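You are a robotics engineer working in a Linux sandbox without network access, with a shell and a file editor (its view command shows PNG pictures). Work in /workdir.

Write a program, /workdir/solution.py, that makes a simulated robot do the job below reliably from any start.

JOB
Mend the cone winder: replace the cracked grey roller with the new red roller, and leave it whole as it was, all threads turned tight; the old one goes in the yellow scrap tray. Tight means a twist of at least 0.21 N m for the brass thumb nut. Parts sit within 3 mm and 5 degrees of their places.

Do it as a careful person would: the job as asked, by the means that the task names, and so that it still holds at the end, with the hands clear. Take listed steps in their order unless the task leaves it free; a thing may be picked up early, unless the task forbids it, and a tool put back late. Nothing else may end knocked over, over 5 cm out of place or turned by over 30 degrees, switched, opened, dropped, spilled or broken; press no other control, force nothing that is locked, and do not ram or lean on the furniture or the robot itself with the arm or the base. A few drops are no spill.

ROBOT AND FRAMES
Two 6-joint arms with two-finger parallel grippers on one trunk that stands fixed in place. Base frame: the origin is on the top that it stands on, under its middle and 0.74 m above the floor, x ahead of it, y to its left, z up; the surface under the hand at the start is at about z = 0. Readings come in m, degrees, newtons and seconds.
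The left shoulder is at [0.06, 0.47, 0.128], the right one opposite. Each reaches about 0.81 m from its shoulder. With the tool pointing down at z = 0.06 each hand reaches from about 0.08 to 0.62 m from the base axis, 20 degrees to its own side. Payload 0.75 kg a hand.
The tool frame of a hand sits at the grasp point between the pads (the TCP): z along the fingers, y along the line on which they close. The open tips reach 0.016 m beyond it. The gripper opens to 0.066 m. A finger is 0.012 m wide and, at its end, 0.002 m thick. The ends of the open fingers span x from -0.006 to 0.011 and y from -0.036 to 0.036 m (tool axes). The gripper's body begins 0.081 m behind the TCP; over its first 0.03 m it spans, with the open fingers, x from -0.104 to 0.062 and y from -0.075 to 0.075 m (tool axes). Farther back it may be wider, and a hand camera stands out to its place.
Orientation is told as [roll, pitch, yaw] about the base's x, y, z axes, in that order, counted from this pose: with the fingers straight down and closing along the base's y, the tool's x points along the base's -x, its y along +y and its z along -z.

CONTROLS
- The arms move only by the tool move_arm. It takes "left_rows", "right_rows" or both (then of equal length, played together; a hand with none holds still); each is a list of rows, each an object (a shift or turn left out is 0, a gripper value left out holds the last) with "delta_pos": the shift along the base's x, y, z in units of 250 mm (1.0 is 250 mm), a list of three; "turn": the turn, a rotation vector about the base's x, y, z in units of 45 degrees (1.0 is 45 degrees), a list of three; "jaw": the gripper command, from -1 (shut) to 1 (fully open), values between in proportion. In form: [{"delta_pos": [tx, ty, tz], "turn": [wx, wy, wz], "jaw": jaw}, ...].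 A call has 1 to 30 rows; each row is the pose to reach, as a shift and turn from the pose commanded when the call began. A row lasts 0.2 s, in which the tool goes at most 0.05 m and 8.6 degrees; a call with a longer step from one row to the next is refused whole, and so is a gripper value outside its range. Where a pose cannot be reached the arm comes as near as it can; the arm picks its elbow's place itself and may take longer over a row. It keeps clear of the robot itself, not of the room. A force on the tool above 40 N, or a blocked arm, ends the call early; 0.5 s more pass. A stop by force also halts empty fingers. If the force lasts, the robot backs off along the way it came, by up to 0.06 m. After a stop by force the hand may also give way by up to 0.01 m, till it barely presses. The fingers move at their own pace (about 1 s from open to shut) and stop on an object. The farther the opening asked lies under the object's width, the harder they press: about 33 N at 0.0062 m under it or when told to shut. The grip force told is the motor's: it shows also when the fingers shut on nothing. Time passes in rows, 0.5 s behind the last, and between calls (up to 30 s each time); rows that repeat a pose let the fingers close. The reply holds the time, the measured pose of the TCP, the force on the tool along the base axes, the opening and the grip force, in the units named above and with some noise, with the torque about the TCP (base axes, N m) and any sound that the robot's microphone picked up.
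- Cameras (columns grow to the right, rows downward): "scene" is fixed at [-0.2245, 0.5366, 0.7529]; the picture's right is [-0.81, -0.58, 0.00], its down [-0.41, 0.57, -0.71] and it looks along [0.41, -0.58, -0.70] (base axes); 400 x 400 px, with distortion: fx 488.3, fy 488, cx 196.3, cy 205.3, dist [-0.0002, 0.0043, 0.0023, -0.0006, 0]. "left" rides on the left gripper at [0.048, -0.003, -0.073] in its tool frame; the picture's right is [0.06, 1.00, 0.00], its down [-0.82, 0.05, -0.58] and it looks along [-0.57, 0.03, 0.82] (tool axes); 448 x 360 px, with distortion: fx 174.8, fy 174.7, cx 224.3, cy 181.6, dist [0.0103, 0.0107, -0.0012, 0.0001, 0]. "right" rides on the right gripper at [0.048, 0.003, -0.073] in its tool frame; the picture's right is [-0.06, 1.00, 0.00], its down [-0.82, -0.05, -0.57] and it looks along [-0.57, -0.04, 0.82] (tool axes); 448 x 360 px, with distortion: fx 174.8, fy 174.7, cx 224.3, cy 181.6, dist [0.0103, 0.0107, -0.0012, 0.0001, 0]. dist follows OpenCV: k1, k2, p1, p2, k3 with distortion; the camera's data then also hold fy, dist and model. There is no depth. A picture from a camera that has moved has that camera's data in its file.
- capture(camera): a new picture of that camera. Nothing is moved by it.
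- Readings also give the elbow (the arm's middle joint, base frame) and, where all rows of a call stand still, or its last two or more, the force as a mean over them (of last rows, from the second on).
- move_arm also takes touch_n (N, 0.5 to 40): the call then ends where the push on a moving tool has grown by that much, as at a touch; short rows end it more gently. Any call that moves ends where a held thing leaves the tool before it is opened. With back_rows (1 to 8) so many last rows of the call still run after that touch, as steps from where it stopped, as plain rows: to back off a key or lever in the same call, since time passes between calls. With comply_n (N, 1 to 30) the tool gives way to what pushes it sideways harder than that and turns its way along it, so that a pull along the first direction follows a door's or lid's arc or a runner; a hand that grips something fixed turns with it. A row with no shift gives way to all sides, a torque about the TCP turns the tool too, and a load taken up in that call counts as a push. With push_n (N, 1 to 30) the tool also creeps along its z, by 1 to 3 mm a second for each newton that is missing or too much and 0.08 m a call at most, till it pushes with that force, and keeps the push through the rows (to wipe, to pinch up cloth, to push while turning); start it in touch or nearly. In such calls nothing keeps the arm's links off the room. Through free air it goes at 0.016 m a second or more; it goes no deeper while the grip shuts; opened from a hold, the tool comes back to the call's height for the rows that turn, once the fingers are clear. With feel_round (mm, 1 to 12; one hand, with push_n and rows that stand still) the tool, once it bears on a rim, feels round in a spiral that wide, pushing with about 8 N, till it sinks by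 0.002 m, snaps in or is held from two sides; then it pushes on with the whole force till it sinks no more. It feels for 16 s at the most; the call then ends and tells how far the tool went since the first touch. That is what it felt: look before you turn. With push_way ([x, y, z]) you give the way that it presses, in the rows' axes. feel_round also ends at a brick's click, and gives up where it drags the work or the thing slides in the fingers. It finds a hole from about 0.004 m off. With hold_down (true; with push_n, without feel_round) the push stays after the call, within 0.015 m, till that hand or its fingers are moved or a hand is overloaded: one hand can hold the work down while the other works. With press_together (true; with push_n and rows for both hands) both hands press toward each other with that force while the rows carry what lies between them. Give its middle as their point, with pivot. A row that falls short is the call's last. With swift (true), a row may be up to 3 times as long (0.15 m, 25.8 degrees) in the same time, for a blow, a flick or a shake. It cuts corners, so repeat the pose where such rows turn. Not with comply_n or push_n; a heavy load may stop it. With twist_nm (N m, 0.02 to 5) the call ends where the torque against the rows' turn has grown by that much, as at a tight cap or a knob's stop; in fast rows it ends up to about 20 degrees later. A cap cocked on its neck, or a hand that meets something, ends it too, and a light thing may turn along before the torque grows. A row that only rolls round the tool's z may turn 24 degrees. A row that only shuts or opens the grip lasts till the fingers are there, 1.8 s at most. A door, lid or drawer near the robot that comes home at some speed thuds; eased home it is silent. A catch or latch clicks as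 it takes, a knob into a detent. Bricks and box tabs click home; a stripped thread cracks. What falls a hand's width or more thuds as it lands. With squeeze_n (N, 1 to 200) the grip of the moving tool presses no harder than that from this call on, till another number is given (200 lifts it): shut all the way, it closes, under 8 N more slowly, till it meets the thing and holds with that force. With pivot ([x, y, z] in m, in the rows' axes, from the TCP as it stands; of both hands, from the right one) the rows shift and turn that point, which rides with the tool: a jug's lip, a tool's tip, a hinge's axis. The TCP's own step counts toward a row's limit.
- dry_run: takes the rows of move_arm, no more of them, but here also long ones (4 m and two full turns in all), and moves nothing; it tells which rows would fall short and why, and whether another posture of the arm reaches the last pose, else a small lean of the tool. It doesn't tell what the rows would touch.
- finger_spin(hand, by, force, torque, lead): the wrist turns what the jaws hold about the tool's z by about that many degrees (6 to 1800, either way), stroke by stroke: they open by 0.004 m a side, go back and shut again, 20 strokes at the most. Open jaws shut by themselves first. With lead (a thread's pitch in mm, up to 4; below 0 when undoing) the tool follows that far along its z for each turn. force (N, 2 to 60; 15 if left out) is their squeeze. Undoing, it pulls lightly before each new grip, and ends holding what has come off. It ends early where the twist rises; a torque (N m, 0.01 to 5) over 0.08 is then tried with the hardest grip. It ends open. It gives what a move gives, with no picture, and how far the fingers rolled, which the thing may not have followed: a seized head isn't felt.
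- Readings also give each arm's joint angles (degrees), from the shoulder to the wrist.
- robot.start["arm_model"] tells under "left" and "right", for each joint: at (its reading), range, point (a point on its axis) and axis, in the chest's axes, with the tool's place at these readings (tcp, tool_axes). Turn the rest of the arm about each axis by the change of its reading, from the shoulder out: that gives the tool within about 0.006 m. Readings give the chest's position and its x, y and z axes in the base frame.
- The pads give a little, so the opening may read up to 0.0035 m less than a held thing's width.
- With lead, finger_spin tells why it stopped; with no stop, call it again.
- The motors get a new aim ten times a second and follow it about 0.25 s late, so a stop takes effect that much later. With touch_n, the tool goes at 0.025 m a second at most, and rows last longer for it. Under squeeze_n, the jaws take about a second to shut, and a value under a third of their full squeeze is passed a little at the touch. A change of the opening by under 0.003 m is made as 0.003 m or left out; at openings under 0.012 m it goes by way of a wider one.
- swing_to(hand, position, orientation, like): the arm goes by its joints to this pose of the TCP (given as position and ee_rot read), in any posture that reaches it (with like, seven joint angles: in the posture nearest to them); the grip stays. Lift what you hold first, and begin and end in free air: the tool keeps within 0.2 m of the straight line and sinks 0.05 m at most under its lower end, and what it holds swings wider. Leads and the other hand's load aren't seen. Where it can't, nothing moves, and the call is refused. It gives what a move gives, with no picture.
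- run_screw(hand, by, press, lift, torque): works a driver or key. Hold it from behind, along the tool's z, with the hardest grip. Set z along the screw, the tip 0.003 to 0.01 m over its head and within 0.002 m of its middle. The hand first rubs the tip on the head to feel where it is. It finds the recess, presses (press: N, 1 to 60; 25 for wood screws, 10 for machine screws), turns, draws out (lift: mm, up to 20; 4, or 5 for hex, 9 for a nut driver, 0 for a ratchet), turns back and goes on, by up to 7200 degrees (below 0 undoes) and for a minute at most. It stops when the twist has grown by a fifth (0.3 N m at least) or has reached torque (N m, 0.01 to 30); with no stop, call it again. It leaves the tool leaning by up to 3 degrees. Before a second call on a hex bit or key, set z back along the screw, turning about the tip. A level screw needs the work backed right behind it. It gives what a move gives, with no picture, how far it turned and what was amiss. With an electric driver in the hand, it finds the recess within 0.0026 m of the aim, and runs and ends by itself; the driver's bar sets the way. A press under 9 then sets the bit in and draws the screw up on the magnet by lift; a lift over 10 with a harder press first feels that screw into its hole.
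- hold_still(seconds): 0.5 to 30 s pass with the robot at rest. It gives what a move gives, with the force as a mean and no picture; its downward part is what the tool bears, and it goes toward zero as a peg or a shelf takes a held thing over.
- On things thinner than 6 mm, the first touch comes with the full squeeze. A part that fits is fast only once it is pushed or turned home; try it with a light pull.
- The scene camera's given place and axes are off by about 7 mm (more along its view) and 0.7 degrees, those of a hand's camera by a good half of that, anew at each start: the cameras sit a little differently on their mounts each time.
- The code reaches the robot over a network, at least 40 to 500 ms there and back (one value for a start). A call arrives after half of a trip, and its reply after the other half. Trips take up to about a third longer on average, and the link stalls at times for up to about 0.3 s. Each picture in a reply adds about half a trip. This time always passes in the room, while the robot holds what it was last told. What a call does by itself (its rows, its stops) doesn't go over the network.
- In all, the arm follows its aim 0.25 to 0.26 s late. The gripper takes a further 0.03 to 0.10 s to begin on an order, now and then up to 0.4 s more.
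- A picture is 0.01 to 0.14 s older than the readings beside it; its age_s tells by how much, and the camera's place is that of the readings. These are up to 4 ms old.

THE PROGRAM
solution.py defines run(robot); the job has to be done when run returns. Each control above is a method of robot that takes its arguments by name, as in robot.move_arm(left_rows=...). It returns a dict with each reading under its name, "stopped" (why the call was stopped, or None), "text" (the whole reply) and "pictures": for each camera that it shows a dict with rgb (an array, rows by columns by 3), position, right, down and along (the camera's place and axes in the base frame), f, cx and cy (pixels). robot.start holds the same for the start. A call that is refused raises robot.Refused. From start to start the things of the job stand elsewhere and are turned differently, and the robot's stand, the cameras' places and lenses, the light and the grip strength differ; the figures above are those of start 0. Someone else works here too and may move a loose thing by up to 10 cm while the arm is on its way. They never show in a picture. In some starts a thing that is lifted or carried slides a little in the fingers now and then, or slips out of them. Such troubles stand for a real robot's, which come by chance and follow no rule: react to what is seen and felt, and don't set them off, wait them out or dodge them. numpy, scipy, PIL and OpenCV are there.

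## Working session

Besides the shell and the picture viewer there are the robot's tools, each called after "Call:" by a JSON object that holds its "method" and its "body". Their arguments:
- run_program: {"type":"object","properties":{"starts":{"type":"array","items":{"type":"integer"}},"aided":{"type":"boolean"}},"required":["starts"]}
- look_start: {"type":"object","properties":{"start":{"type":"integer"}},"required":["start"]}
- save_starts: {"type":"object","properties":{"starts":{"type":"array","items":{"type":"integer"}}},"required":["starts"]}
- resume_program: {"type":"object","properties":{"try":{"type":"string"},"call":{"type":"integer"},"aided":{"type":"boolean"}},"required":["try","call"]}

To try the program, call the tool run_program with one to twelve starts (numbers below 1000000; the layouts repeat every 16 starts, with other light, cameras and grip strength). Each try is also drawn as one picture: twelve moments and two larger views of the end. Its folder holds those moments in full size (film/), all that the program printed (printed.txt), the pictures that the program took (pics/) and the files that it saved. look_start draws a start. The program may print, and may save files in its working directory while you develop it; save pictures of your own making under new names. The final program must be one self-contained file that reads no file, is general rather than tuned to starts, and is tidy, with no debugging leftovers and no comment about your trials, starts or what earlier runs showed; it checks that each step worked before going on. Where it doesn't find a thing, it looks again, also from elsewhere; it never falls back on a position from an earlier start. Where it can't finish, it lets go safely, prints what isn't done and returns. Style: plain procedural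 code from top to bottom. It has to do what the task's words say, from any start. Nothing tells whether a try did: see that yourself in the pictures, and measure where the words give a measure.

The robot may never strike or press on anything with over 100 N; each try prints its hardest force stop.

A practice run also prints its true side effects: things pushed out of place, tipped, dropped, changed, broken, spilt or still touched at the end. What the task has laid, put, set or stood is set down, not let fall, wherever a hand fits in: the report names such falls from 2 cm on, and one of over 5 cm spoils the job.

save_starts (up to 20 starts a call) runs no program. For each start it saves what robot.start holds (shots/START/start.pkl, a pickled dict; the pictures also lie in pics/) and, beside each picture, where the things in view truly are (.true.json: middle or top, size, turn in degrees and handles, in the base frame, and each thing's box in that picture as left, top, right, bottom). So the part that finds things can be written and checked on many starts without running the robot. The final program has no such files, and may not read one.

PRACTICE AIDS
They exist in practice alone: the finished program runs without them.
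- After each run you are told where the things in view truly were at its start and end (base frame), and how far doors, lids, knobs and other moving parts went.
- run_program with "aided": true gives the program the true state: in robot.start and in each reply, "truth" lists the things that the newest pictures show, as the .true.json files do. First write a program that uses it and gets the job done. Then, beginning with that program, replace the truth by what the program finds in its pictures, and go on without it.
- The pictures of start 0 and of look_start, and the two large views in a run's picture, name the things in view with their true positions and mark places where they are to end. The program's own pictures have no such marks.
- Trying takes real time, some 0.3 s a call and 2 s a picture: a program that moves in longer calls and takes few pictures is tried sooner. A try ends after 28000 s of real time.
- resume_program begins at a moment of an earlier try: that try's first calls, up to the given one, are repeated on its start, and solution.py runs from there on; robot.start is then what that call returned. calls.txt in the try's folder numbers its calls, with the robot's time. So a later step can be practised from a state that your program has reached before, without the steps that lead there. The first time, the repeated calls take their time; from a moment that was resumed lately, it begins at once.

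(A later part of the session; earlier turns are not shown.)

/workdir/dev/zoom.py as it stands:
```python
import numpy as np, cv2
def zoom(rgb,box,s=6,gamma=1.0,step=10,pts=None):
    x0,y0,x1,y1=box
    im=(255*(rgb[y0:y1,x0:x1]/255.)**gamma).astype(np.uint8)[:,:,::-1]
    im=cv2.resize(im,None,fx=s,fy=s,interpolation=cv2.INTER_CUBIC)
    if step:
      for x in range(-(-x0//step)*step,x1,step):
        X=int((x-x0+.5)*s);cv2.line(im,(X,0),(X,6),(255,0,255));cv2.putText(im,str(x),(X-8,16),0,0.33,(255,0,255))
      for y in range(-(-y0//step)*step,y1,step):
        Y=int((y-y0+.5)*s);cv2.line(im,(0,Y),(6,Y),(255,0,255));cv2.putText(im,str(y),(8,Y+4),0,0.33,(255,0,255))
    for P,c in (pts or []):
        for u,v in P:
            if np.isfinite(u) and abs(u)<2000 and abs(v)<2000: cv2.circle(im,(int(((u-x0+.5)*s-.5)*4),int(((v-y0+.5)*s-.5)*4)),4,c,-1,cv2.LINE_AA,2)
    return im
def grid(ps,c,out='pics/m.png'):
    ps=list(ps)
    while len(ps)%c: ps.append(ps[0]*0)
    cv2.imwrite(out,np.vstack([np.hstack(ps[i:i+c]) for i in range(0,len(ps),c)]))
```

```bash
cd /workdir && cat src/c_see.py src/d_model.py
```

```text
# ---------------------------------------------------------------- outlines in pictures

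def project(view, camera, points):
    pic = view.picture
    local = (np.asarray(points) - camera[:3, 3]) @ camera[:3, :3]
    depth = np.maximum(local[..., 2], MM)
    x, y = np.clip(local[..., 0] / depth, -3, 3), np.clip(local[..., 1] / depth, -3, 3)
    k1, k2, p1, p2, k3 = pic["dist"]
    r = x * x + y * y
    gain = 1 + r * (k1 + r * (k2 + r * k3))
    return np.stack([pic["cx"] + pic["f"] * (x * gain + 2 * p1 * x * y + p2 * (r + 2 * x * x)),
                     pic["cy"] + pic["fy"] * (y * gain + p1 * (r + 2 * y * y) + 2 * p2 * x * y)], -1)


def sample(image, pixels, outside=None):
    pixels = pixels.astype(np.float32)
    border = cv2.BORDER_REPLICATE if outside is None else cv2.BORDER_CONSTANT
    return cv2.remap(image, pixels[..., 0], pixels[..., 1], cv2.INTER_LINEAR, borderMode=border,
                     borderValue=outside or 0)


def profiles(view, pixels, normals, steps):
    """The colours along each normal, averaged a little along the edge."""
    along = normals[:, ::-1] * [1, -1]
    line = steps[None, :, None] * normals[:, None]
    return sum(sample(view.image, (pixels + side * along)[:, None] + line) for side in (-1, 0, 1)) / 3


def find_edges(view, pixels, normals, tone, reach):
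    """How far along each outward normal the tone ends, and how sharply."""
    steps = np.arange(-reach - 3, reach + 3.01, 0.5)
    slope = 2 * gaussian_filter1d(np.log(profiles(view, pixels, normals, steps) + 12), 1.6, axis=1, order=1,
                                  mode="nearest")
    if tone == ANY:
        slope = np.linalg.norm(slope - 0.6 * slope.mean(2, keepdims=True), axis=2)
    else:
        slope = -slope @ np.array(tone)
    best = np.argmax(slope * np.exp(-0.5 * (steps / (1.2 * reach)) ** 2) * (np.abs(steps) <= reach), axis=1)
    offset, strength = steps[best], slope[np.arange(len(best)), best]
    for _ in range(2):
        colours = profiles(view, pixels + offset[:, None] * normals, normals, np.arange(-2.5, 2.51, 0.5)) ** 2.2
        outer = colours[:, -2:].mean(1)
        contrast = colours[:, :2].mean(1) - outer
        cover = ((colours[:, 2:-2] - outer[:, None]) * contrast[:, None]).sum((1, 2))
        offset = offset + np.clip(0.5 * cover / ((contrast ** 2).sum(1) + 1e-6) - 1.75, -0.6, 0.6)
    return offset, strength


def segments(body, eye):
    """The pairs of corners that make up a convex body's outline from this eye."""
    low, high = body.low, body.high
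    n = len(low)
    i = np.arange(n)
    j = (i + 1) % n
    up = high.mean(0) - low.mean(0)
    side = (np.cross(low[j] - low, high - low) * (eye - low)).sum(1) > 0
    top, bottom = up @ (eye - high[0]) > 0, up @ (eye - low[0]) < 0
    kinds = {"t": np.c_[i + n, j + n][side != top], "b": np.c_[i, j][side != bottom],
             "s": np.c_[j, j + n][side != side[j]]}
    return np.vstack([kinds[kind] for kind in body.edges])


def outline(view, camera, body):
    """Evenly spread points of the body's outline, their pixels and outward normals."""
    corners = np.vstack([body.low, body.high])
    seen = project(view, camera, corners)
    pairs = segments(body, camera[:3, 3])
    lengths = np.clip(np.linalg.norm(seen[pairs[:, 1]] - seen[pairs[:, 0]], axis=1), 1e-6, 500)
    ends = np.r_[0, np.cumsum(lengths)]
    marks = np.arange(1.25, ends[-1], 2.5)
    k = np.searchsorted(ends, marks) - 1
    a, b = corners[pairs[k, 0]], corners[pairs[k, 1]]
    points = a + (b - a) * ((marks - ends[k]) / lengths[k])[:, None]
    pixels, normals = edge_normals(view, camera, points, b - a)
    inward = ((pixels - project(view, camera, corners.mean(0))) * normals).sum(1) < 0
    normals[inward] *= -1
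    return points, pixels, normals


def edge_normals(view, camera, points, tangents):
    pixels = project(view, camera, points)
    normals = (project(view, camera, points + 1e-4 * tangents) - pixels)[:, ::-1] * [-1, 1]
    return pixels, normals / (np.linalg.norm(normals, axis=1)[:, None] + 1e-12)


def cover(mask, view, camera, corners, margin=2):
    hull = cv2.convexHull(np.round(project(view, camera, corners)).astype(np.int32))
    cv2.fillConvexPoly(mask, hull, 1)
    if margin:
        cv2.polylines(mask, [hull], True, 1, 2 * margin + 1)


def hidden(view, things=(), margin=2):
    """The pixels that the fingers, the picture's rim and these (bodies, pose) pairs hide."""
    mask = np.ones(view.image.shape[:2], np.uint8)
    mask[3:-3, 3:-3] = 0
    if view.tool is not None:
        for corners in finger_hulls(view.width):
            cover(mask, view, view.camera, apply(view.tool, corners), margin)
    for bodies, pose in things:
        for body in bodies:
            cover(mask, view, view.camera, apply(pose, np.vstack([body.low, body.high])), margin)
    return mask


def is_free(mask, pixels):
    index = np.clip(np.round(pixels).astype(int), 0, [mask.shape[1] - 1, mask.shape[0] - 1])
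    return mask[index[..., 1], index[..., 0]] == 0


def match_edges(view, bodies, pose, mask, reach):
    """Pairs the visible outlines of the bodies, listed front to back, with edges of the picture."""
    camera = inverse(pose) @ view.camera
    mask = mask.copy()
    found = [np.zeros((0, 8))]
    for body in bodies:
        if body.tone is not None and reach <= body.reach:
            points, pixels, normals = outline(view, camera, body)
            free = is_free(mask, pixels)
            if free.any():
                points, pixels, normals = points[free], pixels[free], normals[free]
                offset, strength = find_edges(view, pixels, normals, body.tone, reach)
                found.append(np.c_[points, pixels + offset[:, None] * normals, normals, strength > 0.025])
        if body.hides:
            cover(mask, view, camera, np.vstack([body.low, body.high]))
    found = np.vstack(found)
    return found[found[:, 7] > 0, :7], len(found)


def edge_misses(view, camera, found):
    return ((project(view, camera, found[:, :3]) - found[:, 3:5]) * found[:, 5:7]).sum(1)


def fit(view, bodies, guess, sigma, mask, reaches=(8, 5, 3, 2), start=None):
    """Fits a thing's pose to the picture; sigma tells how far it may lie from the guess, in its own axes."""
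    x = np.zeros(6) if start is None else gap(np.eye(4), inverse(guess) @ start)
    info, good, count = np.zeros((6, 6)), 0, 0
    for reach in reaches:
        found, count = match_edges(view, bodies, guess @ twist(x), mask, reach)
        if len(found) < 8:
            return SimpleNamespace(pose=guess, info=np.zeros((6, 6)), share=0.0, count=0)
        noise = max(1.0, reach / 2)

        def misses(y):
            return edge_misses(view, inverse(guess @ twist(y)) @ view.camera, found) / noise

        x, info = solve(misses, x, sigma, soft=0.45, rounds=2)
        good = int((np.abs(misses(x)) * noise < 0.7).sum())
    return SimpleNamespace(pose=guess @ twist(x), info=info, share=good / count, count=good)


def plane_pixels(view, xs, ys, height):
    return project(view, view.camera, np.stack(np.meshgrid(xs, ys, [height], indexing="ij"), -1)[:, :, 0])


def edge_map(view, mask, xs, ys, height, tone):
    """The directions of the edges on a level plane: signed for a tone, else as doubled angles."""
    pixels = plane_pixels(view, xs, ys, height)
    light = cv2.GaussianBlur(np.log(sample(view.image, pixels) + 12), (0, 0), 1.2)
    dx, dy = np.gradient(light, axis=(0, 1))
    if tone == ANY:
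        dx, dy = [d - 0.6 * d.mean(2, keepdims=True) for d in (dx, dy)]
        edges = ((dx + 1j * dy) ** 2).sum(2) / ((dx ** 2 + dy ** 2).sum(2) + 0.025 ** 2)
    else:
        edges = -(dx + 1j * dy) @ np.array(tone)
        edges /= np.hypot(np.abs(edges), 0.03)
    return edges * is_free(mask, pixels)


def ring_marks(ring, cell):
    """Evenly spread points of a level ring and its outward normals, as complex numbers."""
    corners = np.r_[ring, ring[:1]] @ [1, 1j, 0]
    ends = np.r_[0, np.cumsum(np.abs(np.diff(corners)))]
    marks = np.arange(cell / 2, ends[-1], cell)
    sides = np.diff(corners)[np.searchsorted(ends, marks) - 1]
    return np.interp(marks, ends, corners), -1j * sides / np.abs(sides)


def search(view, bodies, mask, centre, radius, yaws, cell, count):
    """The upright poses within radius of centre that match the picture's edges best."""
    outlined = [b for b in bodies if b.tone is not None and b.reach > 5]
    half = int(max(np.hypot(*b.low[:, :2].T).max() for b in outlined) / cell) + 2
    steps = np.arange(-half - int(radius / cell), half + int(radius / cell) + 1) * cell
    xs, ys = centre[0] + steps, centre[1] + steps
    scores = np.zeros((len(yaws), len(steps) - 2 * half, len(steps) - 2 * half))
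    for body in outlined:
        for ring in [body.high] + [body.low] * int(body.high[0, 2] - body.low[0, 2] > 0.03):
            edges = edge_map(view, mask, xs, ys, centre[2] + ring[0, 2], body.tone)
            points, normals = ring_marks(ring, cell)
            for score, spin in zip(scores, np.exp(1j * np.array(yaws))):
                pattern = np.zeros((2 * half + 1, 2 * half + 1), complex)
                index = np.round(points * spin / cell) + half * (1 + 1j)
                np.add.at(pattern, (index.real.astype(int), index.imag.astype(int)),
                          (normals * spin) ** (2 if body.tone == ANY else 1))
                for part in (np.real, np.imag):
                    score += cv2.matchTemplate(np.float32(part(edges)), np.float32(part(pattern)), cv2.TM_CCORR)
    poses = []
    for _ in range(count):
        k, i, j = np.unravel_index(scores.argmax(), scores.shape)
        poses.append(flat(xs[i + half], ys[j + half], yaws[k], centre[2]))
        scores[:, max(i - 5, 0):i + 6, max(j - 5, 0):j + 6] = -np.inf
    return poses


# ---------------------------------------------------------------- shapes, in mm
# The winder's frame lies on the table under the roller's pin, its x toward the yarn guide, its y along the bar.

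ANY = "any"
BLUE = (0.0, -1.0, 1.0)
WARM = (0.7, 0.0, -0.7)
RED = (0.7, -0.7, 0.0)
YELLOW = (0.4, 0.3, -0.7)
DARK = (-0.3, -0.3, -0.3)


def body(low, high, tone=None, edges="tbs", reach=99, hides=True):
    """A convex body between two rings of corners; one without a tone only hides what lies behind it."""
    return SimpleNamespace(low=low * MM, high=high * MM, tone=tone, edges=edges, reach=reach, hides=hides)


def cone(x, y, r0, z0, r1, z1, *args, **kwargs):
    angle = np.arange(36) * 10 * DEG
    rings = [np.c_[x + r * np.cos(angle), y + r * np.sin(angle), z + 0 * angle] for r, z in ((r0, z0), (r1, z1))]
    return body(*rings, *args, **kwargs)


def rim(x, y, r, z, tone, reach=99):
    return cone(x, y, r, z - 0.02, r, z, tone, "tb", reach, False)


def slab(x0, x1, y0, y1, z0, z1, round_by, *args, **kwargs):
    r = round_by
    corners = []
    for k, centre in enumerate([(x1 - r, y1 - r), (x0 + r, y1 - r), (x0 + r, y0 + r), (x1 - r, y0 + r)]):
        angle = (k + np.linspace(0, 1, 7 if r > 3 else 2)) * np.pi / 2
        corners.append(centre + r * np.c_[np.cos(angle), np.sin(angle)])
    corners = np.vstack(corners)
    return body(*[np.c_[corners, np.full(len(corners), z)] for z in (z0, z1)], *args, **kwargs)


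def placed(bodies, pose, reach=99):
    return [SimpleNamespace(**{**vars(b), "low": apply(pose, b.low), "high": apply(pose, b.high),
                               "reach": min(b.reach, reach)}) for b in bodies]


def roller_shape(tone):
    return [rim(0, 0, 4.35, 48, DARK, 5), rim(0, 0, 8, 48, ANY, 5), cone(0, 0, 8, 16, 8, 48, ANY, "s", 3),
            cone(0, 0, 20, 0, 20, 16, tone)]


CORE = [rim(0, 0, 4.5, 85.2, DARK, 5), cone(0, 0, 22.95, 0, 13, 85.2, ANY)]
NUT = [rim(0, 0, 3.35, 15, DARK, 3), rim(0, 0, 13.75, 15, ANY), cone(0, 0, 13.75, 3.5, 13.75, 15, ANY, "b", 2)]
BAR = [rim(0, 0, 8.8, 8, ANY, 3), rim(47, 0, 3.8, 8, ANY, 2), rim(-47, 0, 3.8, 8, ANY, 2),
       slab(-60.7, 60.7, -12.75, 12.75, 0.2, 7.9, 0.2, ANY)]
TRAY = [slab(-70, 70, -70, 70, 2, 25, 12, YELLOW)]
GUIDE = [slab(69, 73, 11, 33, 82, 103, 1), cone(71, 22, 2, 19, 2, 85), cone(71, 22, 6, 14, 6, 19)]
BASE = [cone(0, 47, 9, 14, 8, 40), cone(0, -47, 9, 14, 8, 40), cone(-110, 0, 7, 32, 7, 68),
        cone(-73, 0, 52, 28.4, 52, 31.5, WARM), slab(16.35, 76.3, -42.05, -28.05, 13.98, 14, 0.1, WARM, hides=False),
        slab(-137, 81.7, -64.25, 64.25, 3.9, 13.05, 15.6, BLUE)]

# A finger's gripping face: x of its two long edges at the tip, how they spread behind it, and the tip's z.
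FINGER = SimpleNamespace(far=-2.5 * MM, near=8.2 * MM, spread=0.303, tip=17.5 * MM, back=0.7 * MM, taper=0.06)


def part(shape, seat, hold, width, tips):
    return SimpleNamespace(shape=shape, seat=seat, hold=hold * MM, width=width * MM, tips=np.array(tips) * MM)


# Each part: its shape, its foot's place on the winder (turned as the hand comes), the height at which the pads take
# it, the opening read there, and the heights of the tips that it has to pass on its way down.
PARTS = {
    "core": part(CORE, flat(0, 0, 180 * DEG, 0.056), 54, 34.7, [98, 66]),
    "far nut": part(NUT, flat(0, 0.047, 90 * DEG, 0.048), 13, 26.4, [58]),
    "near nut": part(NUT, flat(0, -0.047, 90 * DEG, 0.048), 13, 26.4, [58]),
    "bar": part(BAR, flat(0, 0, 90 * DEG, 0.040), 10.5, 25.2, [66, 58]),
    "grey roller": part(roller_shape(ANY), flat(0, 0, 180 * DEG, 0.018), 38, 15.0, [98]),
    "red roller": part(roller_shape(RED), flat(0, 0, 180 * DEG, 0.018), 38, 15.0, [98]),
}
PAD = (0, 0, 0.008)  # the middle of the pads' grip, in the tool's frame


def grip_on(name, lean=0.0):
    """The pose in the tool's frame in which a part is taken; a nut has to lie on the wrist's axis."""
    aside = 0 if "nut" in name else 2.5 * MM
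    return inverse(shift(0, 0, PARTS[name].hold) @ down(0, lean) @ shift(-aside, 0, -PAD[2]))


def winder_bodies(fitted, before=None):
    """The winder with these parts on it, from front to back; with before, only what may hide that part."""
    roller = any("roller" in name for name in fitted)
    posts = [cone(0, y, 3, 48 if "bar" in fitted else 40, 3, 58) for y in (47, -47)]
    pin = [cone(0, 0, 4, 66, 4, 98), cone(0, 0, 8, 48, 8, 66)] if roller else [cone(0, 0, 4, 18, 4, 98)]
    bodies = list(GUIDE)
    for name, each in PARTS.items():
        bodies += {"far nut": pin, "bar": posts}.get(name, [])
        if name == before:
            return bodies
        if name in fitted:
            bodies += placed(each.shape, each.seat, 3)
    return bodies + BASE


def finger_hulls(width):
    def section(side, z, x0, x1, thick):
        return [[x, side * (width / 2 + y * MM), z * MM] for x in (x0 * MM, x1 * MM) for y in (0, thick)]

    hulls = []
    for side in (-1, 1):
        hulls.append(np.array(section(side, 17.5, -2.5, 9, 3) + section(side, -50, -23, 30, 33)))
        hulls.append(np.array(section(side, -45, -21, 36, 36) + section(side, -66, -42, 36, 36)))
    return hulls


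def finger_edges(width):
    """Points on the edges of both gripping faces, and the edges' directions."""
    f = FINGER
    points, tangents = [], []
    for side in (-1, 1):
        far, near = np.linspace(3, 58, 22) * MM, np.linspace(3, 38, 16) * MM
        across = f.far + (f.near - f.far) * np.linspace(0.2, 0.8, 6)
        for x, behind, tangent in [(f.far - f.spread * far, far, [-f.spread, 0, -1]),
                                   (f.near + f.spread * near, near, [-f.spread, 0, 1]),
                                   (across, 0 * across, [-1, 0, 0])]:
            points.append(np.c_[x, side * (width / 2 + f.back + f.taper * behind), f.tip - behind])
            tangents.append(np.tile(side * np.array(tangent), (len(x), 1)))
    return np.vstack(points), np.vstack(tangents)
```

```bash
cd /workdir && cat src/e_cal.py src/f_job.py
```

```text
# ---------------------------------------------------------------- calibration

def fit_fingers(arm, views):
    """Finds where the camera sits on the hand from the fingers' edges; gives that and its information."""
    steps = np.arange(-13, 13.1, 1.0) * MM
    grid = np.stack(np.meshgrid(steps, steps, steps), -1).reshape(-1, 3)
    score = -0.02 * (grid ** 2).sum(1) / (8 * MM) ** 2
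    for view in views:
        points, tangents = finger_edges(view.width)
        normals = edge_normals(view, arm.mount, points, tangents)[1]
        light = cv2.GaussianBlur(np.log(view.image.mean(2) + 20), (0, 0), 1.2)
        pixels = project(view, arm.mount, points[None] - grid[:, None])
        slope = sum(sample(cv2.Sobel(light, -1, 1 - k, k), pixels) * normals[:, k] for k in (0, 1))
        score += np.clip(slope / 0.4, -0.3, 1).mean(1) / len(views)
    x = np.r_[grid[score.argmax()], 0, 0, 0]
    for reach in (3, 2, 2):
        founds = []
        for view in views:
            points, tangents = finger_edges(view.width)
            pixels, normals = edge_normals(view, moved(arm.mount, x), points, tangents)
            offset, strength = find_edges(view, pixels, normals, DARK, reach)
            keep = (strength > 0.06) & (np.abs(pixels - [224, 180]) < [218, 174]).all(1)
            founds.append(np.c_[points, pixels + offset[:, None] * normals, normals][keep])

        def misses(y):
            each = [edge_misses(v, moved(arm.mount, y), found) for v, found in zip(views, founds)]
            return np.concatenate(each) / np.sqrt(len(views))

        x, info = solve(misses, x, CAL_SIGMA[:6], soft=0.4 / np.sqrt(len(views)), rounds=2)
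    return x, info


def calibrate(arm, views, fits, fingers):
    """Solves for the arm's calibration from sightings of the winder; gives the winder's pose and each misfit."""
    slack = np.diag(np.r_[[0.4 * MM] * 3, [0.12 * DEG] * 3] ** 2)
    sights = []
    for view, found in zip(views, fits):
        seen = inverse(view.camera) @ found.pose
        spread = np.linalg.inv(found.info + np.eye(6)) + slack
        sights.append((view, seen, np.linalg.cholesky(np.linalg.inv(spread)).T))
    mount, mount_info = fingers
    mount_root = np.linalg.cholesky(np.linalg.inv(
        np.linalg.inv(mount_info + np.eye(6)) + np.diag(np.r_[[0.5 * MM] * 3, [0.2 * DEG] * 3] ** 2))).T

    def misses(x):
        out = [mount_root @ (x[:6] - mount)]
        for view, seen, root in sights:
            camera = forward(arm, view.q + bend(x, view.torque))[0] @ true_mount(arm, x)
            out.append(root @ gap(np.eye(4), inverse(flat(*x[18:])) @ camera @ seen))
        return np.concatenate(out)

    rough = [*fits[-1].pose[:2, 3], yaw_of(fits[-1].pose)]
    x = np.r_[mount, arm.cal[6:], rough]
    sigma, mean = np.r_[CAL_SIGMA, 1, 1, 1], np.r_[CAL_MEAN, rough]
    x = solve(misses, x, sigma, mean, rounds=2)[0]
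    x = solve(misses, x, sigma, mean, soft=3, rounds=2)[0]
    arm.cal = x[:18]
    arm.pose = true_pose(arm, arm.q)
    return flat(*x[18:]), np.linalg.norm(misses(x).reshape(-1, 6), axis=1)


# ---------------------------------------------------------------- getting about

class Trouble(Exception):
    """A step did not work."""


def must(worked, why):
    if not worked:
        raise Trouble(why)


HAND_YAW = {"left": -90 * DEG, "right": 90 * DEG}  # keeps the gripper's long side off the far edge of the table
LOOKOUTS = {"right": [(0.18, -0.15), (0.19, -0.3), (0.33, -0.5), (0.18, -0.02)],
            "left": [(0.18, 0.24), (0.18, 0.08), (0.25, 0.33)]}
GATE = (0.19, -0.31)   # the way between the winder and the right arm's side of the table
SIDE = -0.42           # where that side begins


def polar(arm, point):
    """A point's distance and bearing from the arm's shoulder."""
    dx, dy = point[:2] - arm.points[0, :2]
    return np.hypot(dx, dy), np.arctan2(dy, dx)


def lowest(arm, pose):
    """The height of the fingertips, or of the foot of what they hold."""
    return (pose @ arm.grip)[2, 3] if arm.held else apply(pose, [0, 0, FINGER.tip])[2]


def move(arm, goal, pace=0.03):
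    must(travel(arm, goal, pace), "the %s arm was stopped: %s" % (arm.name, arm.reply["stopped"]))
    check_hold(arm)


def check_hold(arm):
    must(not arm.held or abs(arm.width - PARTS[arm.held].width) < 4 * MM, "the %s slipped" % arm.held)


def clear_height(job):
    return 0.155 if "core" in job.fitted else 0.115


def rise(job, arm):
    missing = clear_height(job) - lowest(arm, arm.pose)
    if missing > 5 * MM:
        move(arm, raised(arm.pose, missing), 0.015)


def go_over(job, arm, goal):
    """Goes to the goal, or above it where it lies low, at a height that clears the winder."""
    rise(job, arm)
    goal = raised(goal, max(0, clear_height(job) - lowest(arm, goal)))
    if arm.name == "right" and (arm.pose[1, 3] < SIDE) != (goal[1, 3] < SIDE):
        move(arm, shift(*GATE, max(goal[2, 3], arm.pose[2, 3])) @ down(HAND_YAW["right"]))
    move(arm, goal)


def look_down(job, arm, x, y, height=0.22):
    go_over(job, arm, shift(x, y, height) @ down(HAND_YAW[arm.name], -10 * DEG))
    return capture(arm)


def retire(job, arm):
    x, y = (0.25, 0.35) if arm.name == "left" else (0.24, -0.39)
    go_over(job, arm, shift(x, y, 0.24) @ down(HAND_YAW[arm.name] / 2))


# ---------------------------------------------------------------- finding things

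ALL_ROUND = np.arange(-180, 180, 5) * DEG
UNKNOWN = np.r_[[20 * MM] * 2, 15 * MM, [4 * DEG] * 2, 6 * DEG]    # how far a thing may lie from a guess
LOOSE = np.r_[[8 * MM] * 2, 4 * MM, [1 * DEG] * 2, 6 * DEG]
KNOWN = np.r_[[3 * MM] * 2, 1.5 * MM, [0.3 * DEG] * 2, 1 * DEG]
IN_HAND = np.r_[4 * MM, 0.5 * MM, 1.5 * MM, 0.5 * DEG, 1.5 * DEG, 0.5 * DEG]


def level(pose, height=0.0):
    return flat(*pose[:2, 3], yaw_of(pose), height)


def blind(arm, view, margin=2):
    return hidden(view, [(PARTS[arm.held].shape, view.tool @ arm.grip)] if arm.held else [], margin)


def is_good(found, count):
    return found.share > 0.6 and found.count >= count


def find(view, bodies, mask, centre, radius, yaws, sigma, count):
    """The fits of a thing anywhere near centre that match the picture well, the best first."""
    cell = 4 * MM if np.abs(bodies[-1].low).max() > 0.065 else 2 * MM
    fits = [fit(view, bodies, pose, sigma, mask, (10, 7, 5, 3, 2, 2) if cell > 3 * MM else (5, 3, 2, 2))
            for pose in search(view, bodies, mask, centre, radius, yaws, cell, 5)]
    return sorted([f for f in fits if is_good(f, count)], key=lambda f: -f.share * f.count)


def find_winder(job, arm, sigma):
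    for x, y in LOOKOUTS[arm.name][::3] * 2 if arm.name == "right" else [(0.18, 0.08), (0.2, 0.15)] * 2:
        view = look_down(job, arm, x, y, 0.25)
        fits = find(view, winder_bodies(job.fitted), blind(arm, view, 6), (x, y, 0), 0.3, ALL_ROUND, sigma, 80)
        if fits:
            arm.winder = level(fits[0].pose)
            return
    raise Trouble("the winder is not to be seen")


def look(job, arm):
    """Measures the winder, and how the part in the hand sits, in one picture."""
    view = capture(arm)
    if arm.held:
        see_grip(arm, view)
    bodies, mask = winder_bodies(job.fitted), blind(arm, view)
    found = fit(view, bodies, level(arm.winder), KNOWN, mask, (5, 3, 2, 2))
    if not is_good(found, 60):
        found = fit(view, bodies, level(arm.winder), LOOSE, mask, (14, 10, 7, 5, 3, 2, 2))
    if not is_good(found, 60):
        job.winder_lost = True
        raise Trouble("the winder is not where it was")
    arm.winder = found.pose
    return view


def see_grip(arm, view):
    shape, mask, guess = PARTS[arm.held].shape, hidden(view, margin=1), view.tool @ arm.grip
    found = fit(view, shape, guess, IN_HAND, mask, (5, 3, 2, 2))
    if not is_good(found, 35):
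        found = fit(view, shape, guess, 3 * IN_HAND, mask, (16, 12, 8, 5, 3, 2, 2))
    must(is_good(found, 35), "the %s is not to be seen in the hand" % arm.held)
    arm.grip = inverse(view.tool) @ found.pose


def seat_offset(job, arm, view, name):
    """How far a part is seen from its place on the winder; None if it isn't seen there."""
    each = PARTS[name]
    mask = hidden(view, [(winder_bodies(job.fitted, name), arm.winder)])
    found = fit(view, each.shape, arm.winder @ each.seat, LOOSE, mask, (5, 3, 2, 2))
    return gap(arm.winder @ each.seat, found.pose) if is_good(found, 20) else None


def see_loose(arm, view, shape, near, radius):
    """The pose of the thing of this shape that stands nearest to a place, or None."""
    yaws = ALL_ROUND[:36] if shape is BAR else ALL_ROUND[:18] if shape is TRAY else [0.0]
    fits = find(view, shape, blind(arm, view, 3), near, radius, yaws, LOOSE, 50 if shape is TRAY else 25)
    fits = [f for f in fits if f.share > fits[0].share - 0.2]
    return min((f.pose for f in fits), key=lambda pose: np.linalg.norm(pose[:3, 3] - near), default=None)


def locate(job, arm, name):
    """Looks for a loose thing where it was last, then from all over this arm's side."""
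    shape = TRAY if name == "tray" else PARTS[name].shape
    last = job.places.get(name)
    for x, y in ([] if last is None else [last[:2, 3]]) + LOOKOUTS[arm.name] * 2:
        view = look_down(job, arm, x, y, 0.14 if last is not None and name != "tray" else 0.22)
        pose = see_loose(arm, view, shape, (x, y, 0.0), 0.22)
        if pose is not None:
            job.places[name] = pose
            return pose
        last = None
    raise Trouble("the %s is not to be seen" % name)


# Looks that calibrate an arm: outward from the pin, sideways, height, roll, lean and opening.
SURVEY = [(-0.06, 0, 0.19, 0, -12, 0.066), (-0.1, 0, 0.13, 0, 0, 0.05), (-0.09, -0.03, 0.175, 35, 0, 0.04),
          (-0.02, 0, 0.18, -45, 0, 0.066), (0.02, 0, 0.185, -85, 0, 0.05), (0, 0, 0.185, -110, -15, 0.066),
          (-0.05, 0, 0.22, -30, 10, 0.033), (-0.02, 0, 0.18, 0, 25, 0.066)]


def survey(job, arm):
    """Calibrates the arm on the winder, seen from several sides; False if the looks don't agree."""
    views, fits, fingers = [], [], None
    side = 1 if arm.name == "right" else -1
    for out, across, height, roll, lean, width in SURVEY:
        distance, bearing = polar(arm, arm.winder[:3, 3])
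        reach = 0.52 + 0.2 * np.sin(min(lean, 20) * DEG) - 0.7 * (height - 0.13)
        goal = flat(*arm.points[0, :2], bearing) @ shift(min(distance + out, reach), side * across, height)
        arm.jaw = 2 * width / OPEN - 1
        if height > arm.pose[2, 3] + 0.03:
            move(arm, raised(arm.pose, 0.03))
        move(arm, goal @ down(side * roll * DEG, lean * DEG))
        view = capture(arm)
        found = fit(view, winder_bodies(job.fitted), arm.winder, UNKNOWN / min(1 + len(views), 4),
                    hidden(view, margin=3), (14, 9, 5, 3, 2, 2))
        if not is_good(found, 60):
            continue
        views.append(view)
        fits.append(found)
        if len(views) in (1, 4, 7):
            fingers = fit_fingers(arm, views)
        arm.winder, misfits = calibrate(arm, views, fits, fingers)
    return len(views) >= 6 and misfits[1:].max() < 8


def get_bearings(job, arm):
    for _ in range(3):
        find_winder(job, arm, UNKNOWN)
        if survey(job, arm):
            return
    raise Trouble("the %s arm's looks at the winder don't agree" % arm.name)


def choose_places(job, arm):
    """Picks bare patches of table on the right arm's side for the parts that come off."""
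    cell = 4 * MM
    xs, ys = np.arange(0.1, 0.6, cell), np.arange(-0.8, -0.3, cell)
    gx, gy = np.meshgrid(xs, ys, indexing="ij")
    distance = np.hypot(gx - arm.points[0, 0], gy - arm.points[0, 1])
    wanted = (distance > 0.21) & (distance < 0.44) & (gx > 0.22) & (gy < SIDE - 0.04)
    bare = np.zeros(gx.shape, np.uint8)
    for x, y in [(0.32, -0.45), (0.36, -0.58)]:
        view = look_down(job, arm, x, y)
        pixels = plane_pixels(view, xs, ys, 0.0)
        light = np.log(cv2.GaussianBlur(sample(view.image, pixels), (0, 0), 0.8) + 10)
        hue, seen = light - light.mean(2, keepdims=True), is_free(hidden(view, margin=4), pixels)
        usual = np.median(hue[seen & wanted], axis=0)
        bare |= seen & (np.linalg.norm(hue - usual, axis=2) < 0.5 * np.linalg.norm(usual) + 0.02)
    job.bare = bare.copy()
    for name, needs, takes in [("far nut", 0.05, 0.02), ("near nut", 0.05, 0.02), ("bar", 0.08, 0.05),
                               ("core", 0.08, 0.06)]:
        room = cv2.distanceTransform(bare, cv2.DIST_L2, 5) * cell
        cost = np.hypot(gx - 0.26, gy - SIDE) + 20 * np.maximum(needs - room, 0) + 9 * ~wanted
        i, j = np.unravel_index(cost.argmin(), cost.shape)
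        must(room[i, j] > 0.6 * needs, "there is no room on the table for the %s" % name)
        job.spots[name] = flat(xs[i], ys[j], HAND_YAW["right"])
        bare[np.hypot(gx - xs[i], gy - ys[j]) < takes] = 0


# ---------------------------------------------------------------- taking and setting down

def open_for(arm, name):
    arm.jaw = 2 * (PARTS[name].width + (0.02 if name == "core" else 0.016)) / OPEN - 1


def shut_on(arm, name, grip, squeeze=25):
    set_jaw(arm, 0, squeeze_n=squeeze)
    must(abs(arm.width - PARTS[name].width) < 3 * MM, "the fingers missed the %s" % name)
    arm.held, arm.grip = name, grip


def let_go(arm, margin=0.016):
    set_jaw(arm, PARTS[arm.held].width + margin)
    arm.held = None


def foot(arm):
    return arm.grip[:3, 3]


def take_from_table(job, arm, name):
    grip, shape = grip_on(name), PARTS[name].shape
    pose = locate(job, arm, name)
    open_for(arm, name)
    for above in (0.06, 0.03):
        turned = wrap(yaw_of(pose) - HAND_YAW[arm.name], np.pi) if shape is BAR else 0
        goal = flat(*pose[:2, 3], HAND_YAW[arm.name] + turned, pose[2, 3]) @ inverse(grip)
        if above > 0.05:
            go_over(job, arm, goal)
        move(arm, raised(goal, above))
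        view = capture(arm)
        found = fit(view, shape, level(pose, pose[2, 3]), LOOSE, hidden(view), (8, 5, 3, 2, 2))
        must(is_good(found, 35), "the %s is not where it was" % name)
        pose = job.places[name] = found.pose
    turned = wrap(yaw_of(pose) - HAND_YAW[arm.name], np.pi) if shape is BAR else 0
    pose = flat(*apply(pose, [0, 0, PARTS[name].hold])[:2], HAND_YAW[arm.name] + turned, pose[2, 3])
    goal = pose @ inverse(grip)
    must(slide(arm, goal, PAD) and settle(arm, goal, PAD, height=1 * MM), "the hand did not get down to the %s" % name)
    shut_on(arm, name, inverse(arm.pose) @ pose)
    arm.grip[1, 3] = 0
    move(arm, raised(arm.pose, 0.02), 0.01)
    see_grip(arm, capture(arm))


def set_down(job, arm, spot):
    """Stands the held part on a level spot and lets go of it."""
    name = arm.held
    go_over(job, arm, spot @ inverse(arm.grip))
    move(arm, raised(spot, 0.02) @ inverse(arm.grip), 0.02)
    see_grip(arm, capture(arm))
    move(arm, raised(spot, 0.008) @ inverse(arm.grip), 0.005)
    slide(arm, raised(spot, -1.5 * MM) @ inverse(arm.grip), foot(arm), 5 * MM, 2.5 * MM)
    job.places[name] = level(arm.pose @ arm.grip, spot[2, 3])
    let_go(arm)
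    move(arm, raised(arm.pose, 0.035), 0.01)
    view = capture(arm)
    found = fit(view, PARTS[name].shape, job.places[name], LOOSE, hidden(view), (8, 5, 3, 2, 2))
    must(is_good(found, 30), "the %s does not stand where it was put" % name)
    job.places[name] = found.pose


def on_winder(arm, name, grip, lift=0.0, yaw=0.0, aside=(0, 0)):
    """The tool's pose that has a part, held so, this far over its place on the winder."""
    return arm.winder @ PARTS[name].seat @ flat(*aside, yaw, lift) @ inverse(grip)


def lift_of(arm):
    """How far the held part's foot is over its place on the winder."""
    return (inverse(arm.winder @ PARTS[arm.held].seat) @ arm.pose @ arm.grip)[2, 3]


def come_down_to(job, arm, name, grip, lift=0.0, yaw=0.0):
    """Brings the open fingers round a part that sits on the winder."""
    arm.jaw = 1.0
    go_over(job, arm, on_winder(arm, name, grip, lift, yaw))
    look(job, arm)
    open_for(arm, name)
    move(arm, on_winder(arm, name, grip, lift + 0.03, yaw))
    look(job, arm)
    must(slide(arm, on_winder(arm, name, grip, lift, yaw), PAD), "the hand did not get down to the %s" % name)


def draw_off(job, arm):
    """Lifts the held part straight up until it is clear of the winder."""
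    name = arm.held
    yaw = yaw_of(inverse(arm.winder @ PARTS[name].seat) @ arm.pose @ arm.grip)
    clear = (0.058 if "nut" in name else 0.098) + 8 * MM - PARTS[name].seat[2, 3]
    went = slide(arm, on_winder(arm, name, arm.grip, clear, yaw), foot(arm), lag=6 * MM)
    check_hold(arm)
    must(went, "the %s sticks" % name)
    job.fitted.discard(name)
    look(job, arm)


def take_off(job, arm, name):
    lean, yaw = 0.0, 0.0
    if arm.name == "left":
        distance, bearing = polar(arm, arm.winder[:3, 3])
        lean = np.interp(distance, [0.48, 0.66], [0, 38 * DEG])
        yaw = bearing - yaw_of(arm.winder @ PARTS[name].seat)
    grip = grip_on(name, lean)
    come_down_to(job, arm, name, grip, yaw=yaw)
    goal = on_winder(arm, name, grip, yaw=yaw)
    must(settle(arm, goal, PAD, 0.5 * MM), "the hand did not get round the %s" % name)
    shut_on(arm, name, inverse(arm.pose) @ goal @ grip)
    look(job, arm)
    draw_off(job, arm)


TRIES = np.array([(0, 0), (0, 0), (1, 0), (-1, 0), (0, 1), (0, -1), (2, 0), (-2, 0), (1, 1), (-1, -1), (1, -1),
                  (-1, 1)]) * 0.8 * MM


def pass_tip(job, arm, tip, depth, yaw):
    """Lowers the held part over a tip until it is that deep, trying round about where it is blocked."""
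    name = arm.held
    entry = tip - PARTS[name].seat[2, 3]
    for aside in TRIES:
        slide(arm, on_winder(arm, name, arm.grip, entry + 4 * MM, yaw), foot(arm))
        look(job, arm)
        settle(arm, on_winder(arm, name, arm.grip, entry + 3.5 * MM, yaw, aside), foot(arm), 0.25 * MM)
        slide(arm, on_winder(arm, name, arm.grip, entry - depth - 1.5 * MM, yaw, aside), foot(arm), 3 * MM, 3 * MM)
        look(job, arm)
        if lift_of(arm) < entry - depth / 2:
            return
    raise Trouble("the %s does not go on" % name)


def bring_over(job, arm, yaw=0.0):
    name = arm.held
    go_over(job, arm, on_winder(arm, name, arm.grip, yaw=yaw))
    look(job, arm)


def put_on(job, arm):
    name = arm.held
    bring_over(job, arm)
    if name == "bar":
        settle(arm, on_winder(arm, name, arm.grip, 0.07), foot(arm), 1 * MM, 5 * MM)
    for tip in PARTS[name].tips:
        if lift_of(arm) > tip - PARTS[name].seat[2, 3] - 3 * MM:
            pass_tip(job, arm, tip, 5 * MM, 0.0) if tip == PARTS[name].tips[0] else None
    slide(arm, on_winder(arm, name, arm.grip, -1.5 * MM), foot(arm), 6 * MM)
    look(job, arm)
    must(lift_of(arm) < 2.5 * MM, "the %s does not go down" % name)
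    let_go(arm)
    job.fitted.add(name)
    slide(arm, raised(arm.pose, 0.02), PAD, 0.01)
    check_seat(job, arm, name)


def check_seat(job, arm, name):
    offset = seat_offset(job, arm, look(job, arm), name)
    must(offset is not None and np.linalg.norm(offset[:3]) < 3 * MM, "the %s does not sit in its place" % name)


# ---------------------------------------------------------------- the thumb nuts

SWING = 45 * DEG     # the open fingers clear the roller's pin within this roll to either side
STEP = 0.25 * MM     # what a stroke from side to side lifts a nut
FREE = 6 * MM        # the length of the thread


def grip_nut(arm, name, lift, yaw, squeeze):
    grip = grip_on(name)
    goal = on_winder(arm, name, grip, lift, yaw)
    must(nudge(arm, goal, PAD) and settle(arm, goal, PAD, 0.8 * MM, 2 * MM, 4), "the hand is held up at the %s" % name)
    shut_on(arm, name, inverse(arm.pose) @ goal @ grip, squeeze)


def roll_nut(arm, lift, yaw, **options):
    return nudge(arm, on_winder(arm, arm.held, grip_on(arm.held), lift, yaw), PAD, **options)


def unscrew(job, arm, name):
    come_down_to(job, arm, name, grip_on(name))
    for stroke in range(27):
        lift = min(stroke * STEP, FREE)
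        grip_nut(arm, name, lift, -SWING, 200 if stroke < 2 else 15)
        must(roll_nut(arm, lift, SWING), "the %s does not turn" % name)
        let_go(arm, 0.009)
        if stroke % 5 == 0:
            look(job, arm)
    grip_nut(arm, name, FREE, 0.0, 25)
    look(job, arm)
    draw_off(job, arm)


def screw_on(job, arm):
    name = arm.held
    bring_over(job, arm)
    move(arm, on_winder(arm, name, arm.grip, 0.022), 0.02)
    pass_tip(job, arm, 0.058, 4 * MM, 0.0)
    roll_nut(arm, FREE, -SWING)
    let_go(arm, 0.009)
    job.fitted.add(name)
    for stroke in range(1, 32):
        lift = max(FREE - stroke * STEP, 0)
        grip_nut(arm, name, lift, SWING, 15 if stroke < 18 else 200)
        free = roll_nut(arm, lift, -SWING, twist_nm=0.3)
        let_go(arm, 0.009)
        if stroke % 3 == 0 or not free:
            seat_offset(job, arm, look(job, arm), name)
        if not free:
            break
    nudge(arm, on_winder(arm, name, grip_on(name)), PAD)
    slide(arm, raised(arm.pose, 0.02), PAD, 0.01)
    check_seat(job, arm, name)


# ---------------------------------------------------------------- the job

def scrap_roller(job):
    arm = job.left
    retire(job, job.right)
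    get_bearings(job, arm)
    arm.jaw = 1.0
    tray = locate(job, arm, "tray")
    take_off(job, arm, "grey roller")
    set_down(job, arm, flat(*tray[:2, 3], polar(arm, tray[:3, 3])[1] + 90 * DEG, tray[2, 3] + 4 * MM))
    retire(job, arm)


def run(robot):
    left, right = make_arm(robot, "left"), make_arm(robot, "right")
    job = SimpleNamespace(left=left, right=right, fitted=set(PARTS) - {"red roller"}, places={}, spots={})
    retire(job, left)
    move(right, shift(0.2, -0.2, 0.26) @ down(0))
    get_bearings(job, right)
    right.jaw = 1.0
    choose_places(job, right)
    for name in ("core", "far nut", "near nut", "bar"):
        (unscrew if "nut" in name else take_off)(job, right, name)
        set_down(job, right, job.spots[name])
    scrap_roller(job)
    for name in ("red roller", "bar", "far nut", "near nut", "core"):
        right.jaw = 1.0
        take_from_table(job, right, name)
        (screw_on if "nut" in name else put_on)(job, right)
    retire(job, right)
```

```bash
cd /workdir && cat dev/hooks.py dev/lib.py dev/calls.py dev/v2.py
```

```text
# ======== development hooks (not part of the final program)
import pickle as _pickle, time as _time, traceback as _tb, copy as _copy
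_LOG=[];_FITS=[];_STATES=[];_J={};_DEPTH=[0]
class _Proxy:
    def __init__(s,r): s._r=r;s.start=r.start;s.Refused=r.Refused
    def __getattr__(s,n):
        f=getattr(s._r,n)
        def g(**k):
            try: r=f(**k)
            except s._r.Refused as e:
                print('REFUSED',n,e);_LOG.append((n,k,e.args));raise
            _LOG.append((n,k,r))
            extra=[l for l in r['text'].split('\n') if l and not l.startswith(('clock','left_','right_','chest','taken','stops so far')) and 'joints allow' not in l and 'stops so far' not in l]
            if (r.get('stopped') or extra) and n!='dry_run': _say('!! %s t=%s stopped=%s %s'%(n,r.get('clock'),r.get('stopped'),' | '.join(extra)[:300]))
            return r
        return g
np.set_printoptions(precision=2,suppress=True,linewidth=200)
def _say(s): print('%4d %s%s'%(len(_LOG),' '*_DEPTH[0],s))
def fmt(e): return '[%s | %s]'%(' '.join('%.1f'%v for v in e[:3]*1e3),' '.join('%.1f'%v for v in e[3:]/DEG))
_fit=fit
def fit(view,bodies,guess,sigma,mask,*a,**k):
    f=_fit(view,bodies,guess,sigma,mask,*a,**k)
    n=[i+1 for i,l in enumerate(_LOG) if l[0]=='capture' and any(p is view.picture for p in l[2]['pictures'].values())]
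    found,_=match_edges(view,bodies,f.pose,mask,2);cam=inverse(f.pose)@view.camera
    _FITS.append(dict(call=n[0] if n else 0,uv=project(view,cam,found[:,:3]),miss=edge_misses(view,cam,found),share=f.share,count=f.count,pose=f.pose,guess=guess,camera=view.camera,tool=view.tool,width=view.width,nb=len(bodies),fitted=set(_J['job'].fitted) if _J else None,sigma=sigma))
    return f
def _last(): F=_FITS[-1];return 'f%d %.2f/%d'%(len(_FITS)-1,F['share'],F['count'])
def _arm(a):
    r=a.reply;n=a.name
    return 'w %.1f F %s Tz %.2f'%(a.width*1e3,np.round(a.force).astype(int),r[n+'_ft_torque'][2])
def _freeze(job):
    d={k:v for k,v in vars(job).items() if k not in('left','right')}
    for n in('left','right'): d[n]={k:v for k,v in vars(getattr(job,n)).items() if k not in('robot','reply')}
    return _copy.deepcopy(d)
def _wrap(name,after=None,head=False):
    if name not in globals(): return
    f=globals()[name]
    def g(*a,**k):
        if a and hasattr(a[0],'fitted'): _J['job']=a[0]
        if head:
            _say('%s %s'%(name,[x for x in a if isinstance(x,str)] or ''));_DEPTH[0]+=1
            if _J: _STATES.append((len(_LOG),name,_freeze(_J['job'])))
        try: r=f(*a,**k)
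        except Trouble as t:
            if head or after: _say('XX %s: %s'%(name,t))
            raise
        finally:
            if head: _DEPTH[0]-=1
        if after:
            s=after(r,*a,**k)
            if s: _say(s)
        return r
    globals()[name]=g
def _look(r,job,arm,*a,**k):
    s='look %s W %s'%(_last(),fmt(np.r_[arm.winder[:3,3],Rotation.from_matrix(arm.winder[:3,:3]).as_euler('xyz')]))
    if arm.held:
        F=_FITS[-2];s+=' held %.2f/%d grip %s seat %s'%(F['share'],F['count'],fmt(gap(np.eye(4),inverse(grip_on(arm.held))@arm.grip)),fmt(gap(np.eye(4),inverse(arm.winder@PARTS[arm.held].seat)@arm.pose@arm.grip)))
    return s
for _n in 'get_bearings choose_places take_off unscrew set_down take_from_table put_on screw_on scrap_roller pass_tip draw_off locate retire tighten recover'.split(): _wrap(_n,head=True)
_wrap('look',_look)
_wrap('slide',lambda r,arm,goal,point=(0,0,0),*a,**k:'slide %s %s %s'%(r,fmt(miss_at(arm.pose,goal,point)),_arm(arm)))
_wrap('settle',lambda r,arm,goal,point=(0,0,0),*a,**k:'settle %s %s'%(r,fmt(miss_at(arm.pose,goal,point))) if not r or len(a)<3 else None)
_wrap('survey',lambda r,job,arm:'survey %s %s mount %s zeros %s shares %s'%(r,arm.name,fmt(arm.cal[:6]),arm.cal[6:12]/DEG,[round(F['share'],2) for F in _FITS[-8:]]))
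_wrap('seat_offset',lambda r,job,arm,view,name:'seat %s %s %s'%(name,_last(),r is not None and fmt(r)))
_wrap('see_loose',lambda r,*a:'loose %s %s'%(r is not None and (r[:3,3]*1e3).round(1),[(round(F['share'],2),F['count']) for F in _FITS[-5:]]))
_wrap('choose_places',lambda r,job,arm:'spots %s'%{k:v[:2,3] for k,v in job.spots.items()})
_wrap('set_down',lambda r,job,arm,spot:'stands %s %s'%(_last(),fmt(gap(spot,_FITS[-1]['pose']))))
_wrap('take_from_table',lambda r,job,arm,name:'took %s grip %s'%(_last(),fmt(gap(np.eye(4),inverse(grip_on(name))@arm.grip))))
_wrap('roll_nut',lambda r,arm,lift,yaw,**k:'roll %s lift %.1f %s %s'%(r,lift*1e3,fmt(miss_at(arm.pose,on_winder(arm,arm.held,grip_on(arm.held),lift,yaw),PAD)),_arm(arm)))
_run=run
def run(robot):
    t=_time.process_time()
    try: _run(_Proxy(robot))
    except Exception: _tb.print_exc(file=__import__('sys').stdout)
    finally:
        _pickle.dump((robot.start,_LOG,_FITS,_STATES,_freeze(_J['job']) if _J else None),open('log.pkl','wb'));print('cpu',round(_time.process_time()-t,1),'calls',len(_LOG),'pics',sum(l[0]=='capture' for l in _LOG))
import glob,pickle,sys
src=''.join(open(f).read() for f in sorted(glob.glob('/workdir/src/[a-z]_*.py')))
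exec(src)
sys.path.insert(0,'/workdir/dev')
from zoom import zoom,grid
np.set_printoptions(precision=2,suppress=True,linewidth=200)
def fmt(e): return '%s %s'%(np.round(e[:3]*1e3,1),np.round(e[3:]/DEG,2))
def load(run):
    start,LOG,FITS=pickle.load(open('/workdir/runs/%s/log.pkl'%run,'rb'))[:3]
    return start,LOG,FITS
def view_of(LOG,F):
    pic=list(LOG[F['call']-1][2]['pictures'].values())[0]
    return SimpleNamespace(picture=pic,image=pic['rgb'].astype(np.float32),camera=F['camera'],tool=F['tool'],width=F['width'])
def ring(x,y,r,z,n=24):
    a=np.arange(n)*2*np.pi/n
    return np.c_[x+r*np.cos(a),y+r*np.sin(a),z+0*a]*MM
def ray(view,cam,uv):
    p=view.picture
    K=np.array([[p['f'],0,p['cx']],[0,p['fy'],p['cy']],[0,0,1]])
    n=cv2.undistortPoints(np.array(uv,float).reshape(-1,1,2),K,np.array(p['dist']))[:,0]
    return np.c_[n,np.ones(len(n))]@cam[:3,:3].T
def around(view,cam,pt,h):
    c=project(view,cam,np.array(pt)*MM).round().astype(int)
    x0=int(np.clip(c[0]-h,0,448-2*h));y0=int(np.clip(c[1]-h,0,360-2*h))
    return (x0,y0,x0+2*h,y0+2*h)

def replay(run,name='right'):
    """all views of one arm, with call numbers (cal at mean)"""
    st,LOG,F=load(run)
    rob=SimpleNamespace(start=st);arm=make_arm(rob,name);out={}
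    for i,(n,k,r) in enumerate(LOG):
        if not isinstance(r,dict): continue
        if n=='capture':
            if k['camera']==name:
                rob.capture=lambda camera,r=r:r;out[i+1]=capture(arm)
        elif name+'_position' in r: take_reply(arm,r)
    return arm,out,LOG,F
exec(open('/workdir/dev/lib.py').read())
run,a0,a1=sys.argv[1],int(sys.argv[2]),int(sys.argv[3])
name=sys.argv[4] if len(sys.argv)>4 else 'right'
s,LOG,F=load(run)
a=make_arm(SimpleNamespace(start=s),name)
for i,(n,k,r) in enumerate(LOG[:a1]):
    if n=='move_arm' and name+'_rows' in k and isinstance(r,dict):
        q0=a.q;take_reply(a,r)
        row=k[name+'_rows'][-1]
        if i+1>=a0:
            step=np.r_[np.array(row.get('delta_pos',[0,0,0]))*.25,np.array(row.get('turn',[0,0,0]))*45*DEG]
            dq=(backward(a,moved(forward(a,q0)[0],step),a.q)-q0)/DEG
            print(i+1,len(k[name+'_rows']),'cmd',dq,'dq',(a.q-q0)/DEG,'p',np.round(np.array(r[name+'_position'])*1e3,1),r[name+'_ee_rot'],'F',r[name+'_contact_force'],r[name+'_gripper_width'],{x:y for x,y in k.items() if 'rows' not in x} or '',(r['stopped'] or '')[:60])
    elif i+1>=a0: print(i+1,n)
exec(open('/workdir/dev/lib.py').read())
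run=sys.argv[1]
start,LOG,FITS,SN=pickle.load(open('/workdir/runs/%s/log.pkl'%run,'rb'))
ps=[]
for a in sys.argv[2:]:
    if a[0]=='f': im=view_of(LOG,FITS[int(a[1:])]).picture['rgb'];t=a
    else: t,v=SN[int(a)];im=v.picture['rgb'];t=a+' '+t
    im=np.ascontiguousarray(im[::-1,::-1,::-1]).copy();cv2.putText(im,t,(3,12),0,0.45,(255,0,255));ps.append(im)
grid(ps,4)
```

```bash
cd /workdir && ls runs | tail -5; cat dev/zoom.py; sed -i "s#start,LOG,FITS,SN=pickle.load(open('/workdir/runs/%s/log.pkl'%run,'rb'))#start,LOG,FITS=load(run)#" dev/v2.py; tail -30 runs/014_start13/printed.txt
```

```text
013_start13
013_start8
014_start0
014_start13
014_start6
import numpy as np, cv2
def zoom(rgb,box,s=6,gamma=1.0,step=10,pts=None):
    x0,y0,x1,y1=box
    im=(255*(rgb[y0:y1,x0:x1]/255.)**gamma).astype(np.uint8)[:,:,::-1]
    im=cv2.resize(im,None,fx=s,fy=s,interpolation=cv2.INTER_CUBIC)
    if step:
      for x in range(-(-x0//step)*step,x1,step):
        X=int((x-x0+.5)*s);cv2.line(im,(X,0),(X,6),(255,0,255));cv2.putText(im,str(x),(X-8,16),0,0.33,(255,0,255))
      for y in range(-(-y0//step)*step,y1,step):
        Y=int((y-y0+.5)*s);cv2.line(im,(0,Y),(6,Y),(255,0,255));cv2.putText(im,str(y),(8,Y+4),0,0.33,(255,0,255))
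    for P,c in (pts or []):
        for u,v in P:
            if np.isfinite(u) and abs(u)<2000 and abs(v)<2000: cv2.circle(im,(int(((u-x0+.5)*s-.5)*4),int(((v-y0+.5)*s-.5)*4)),4,c,-1,cv2.LINE_AA,2)
    return im
def grid(ps,c,out='pics/m.png'):
    ps=list(ps)
    while len(ps)%c: ps.append(ps[0]*0)
    cv2.imwrite(out,np.vstack([np.hstack(ps[i:i+c]) for i in range(0,len(ps),c)]))
    try: _run(_Proxy(robot))
         ~~~~^^^^^^^^^^^^^^^
  File "solution.py", line 1173, in run
    (unscrew if "nut" in name else take_off)(job, right, name)
    ~~~~~~~~~~~~~~~~~~~~~~~~~~~~~~~~~~~~~~~~^^^^^^^^^^^^^^^^^^
  File "solution.py", line 1225, in g
    try: r=f(*a,**k)
           ~^^^^^^^^
  File "solution.py", line 1047, in take_off
    draw_off(job, arm)
    ~~~~~~~~^^^^^^^^^^
  File "solution.py", line 1225, in g
    try: r=f(*a,**k)
           ~^^^^^^^^
  File "solution.py", line 1032, in draw_off
    look(job, arm)
    ~~~~^^^^^^^^^^
  File "solution.py", line 1225, in g
    try: r=f(*a,**k)
           ~^^^^^^^^
  File "solution.py", line 824, in look
    see_grip(arm, view)
    ~~~~~~~~^^^^^^^^^^^
  File "solution.py", line 841, in see_grip
    must(is_good(found, 35), "the %s is not to be seen in the hand" % arm.held)
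    ~~~~^^^^^^^^^^^^^^^^^^^^^^^^^^^^^^^^^^^^^^^^^^^^^^^^^^^^^^^^^^^^^^^^^^^^^^^
  File "solution.py", line 722, in must
    raise Trouble(why)
<run_path>.Trouble: the core is not to be seen in the hand
cpu 3.7 calls 49 pics 15
```

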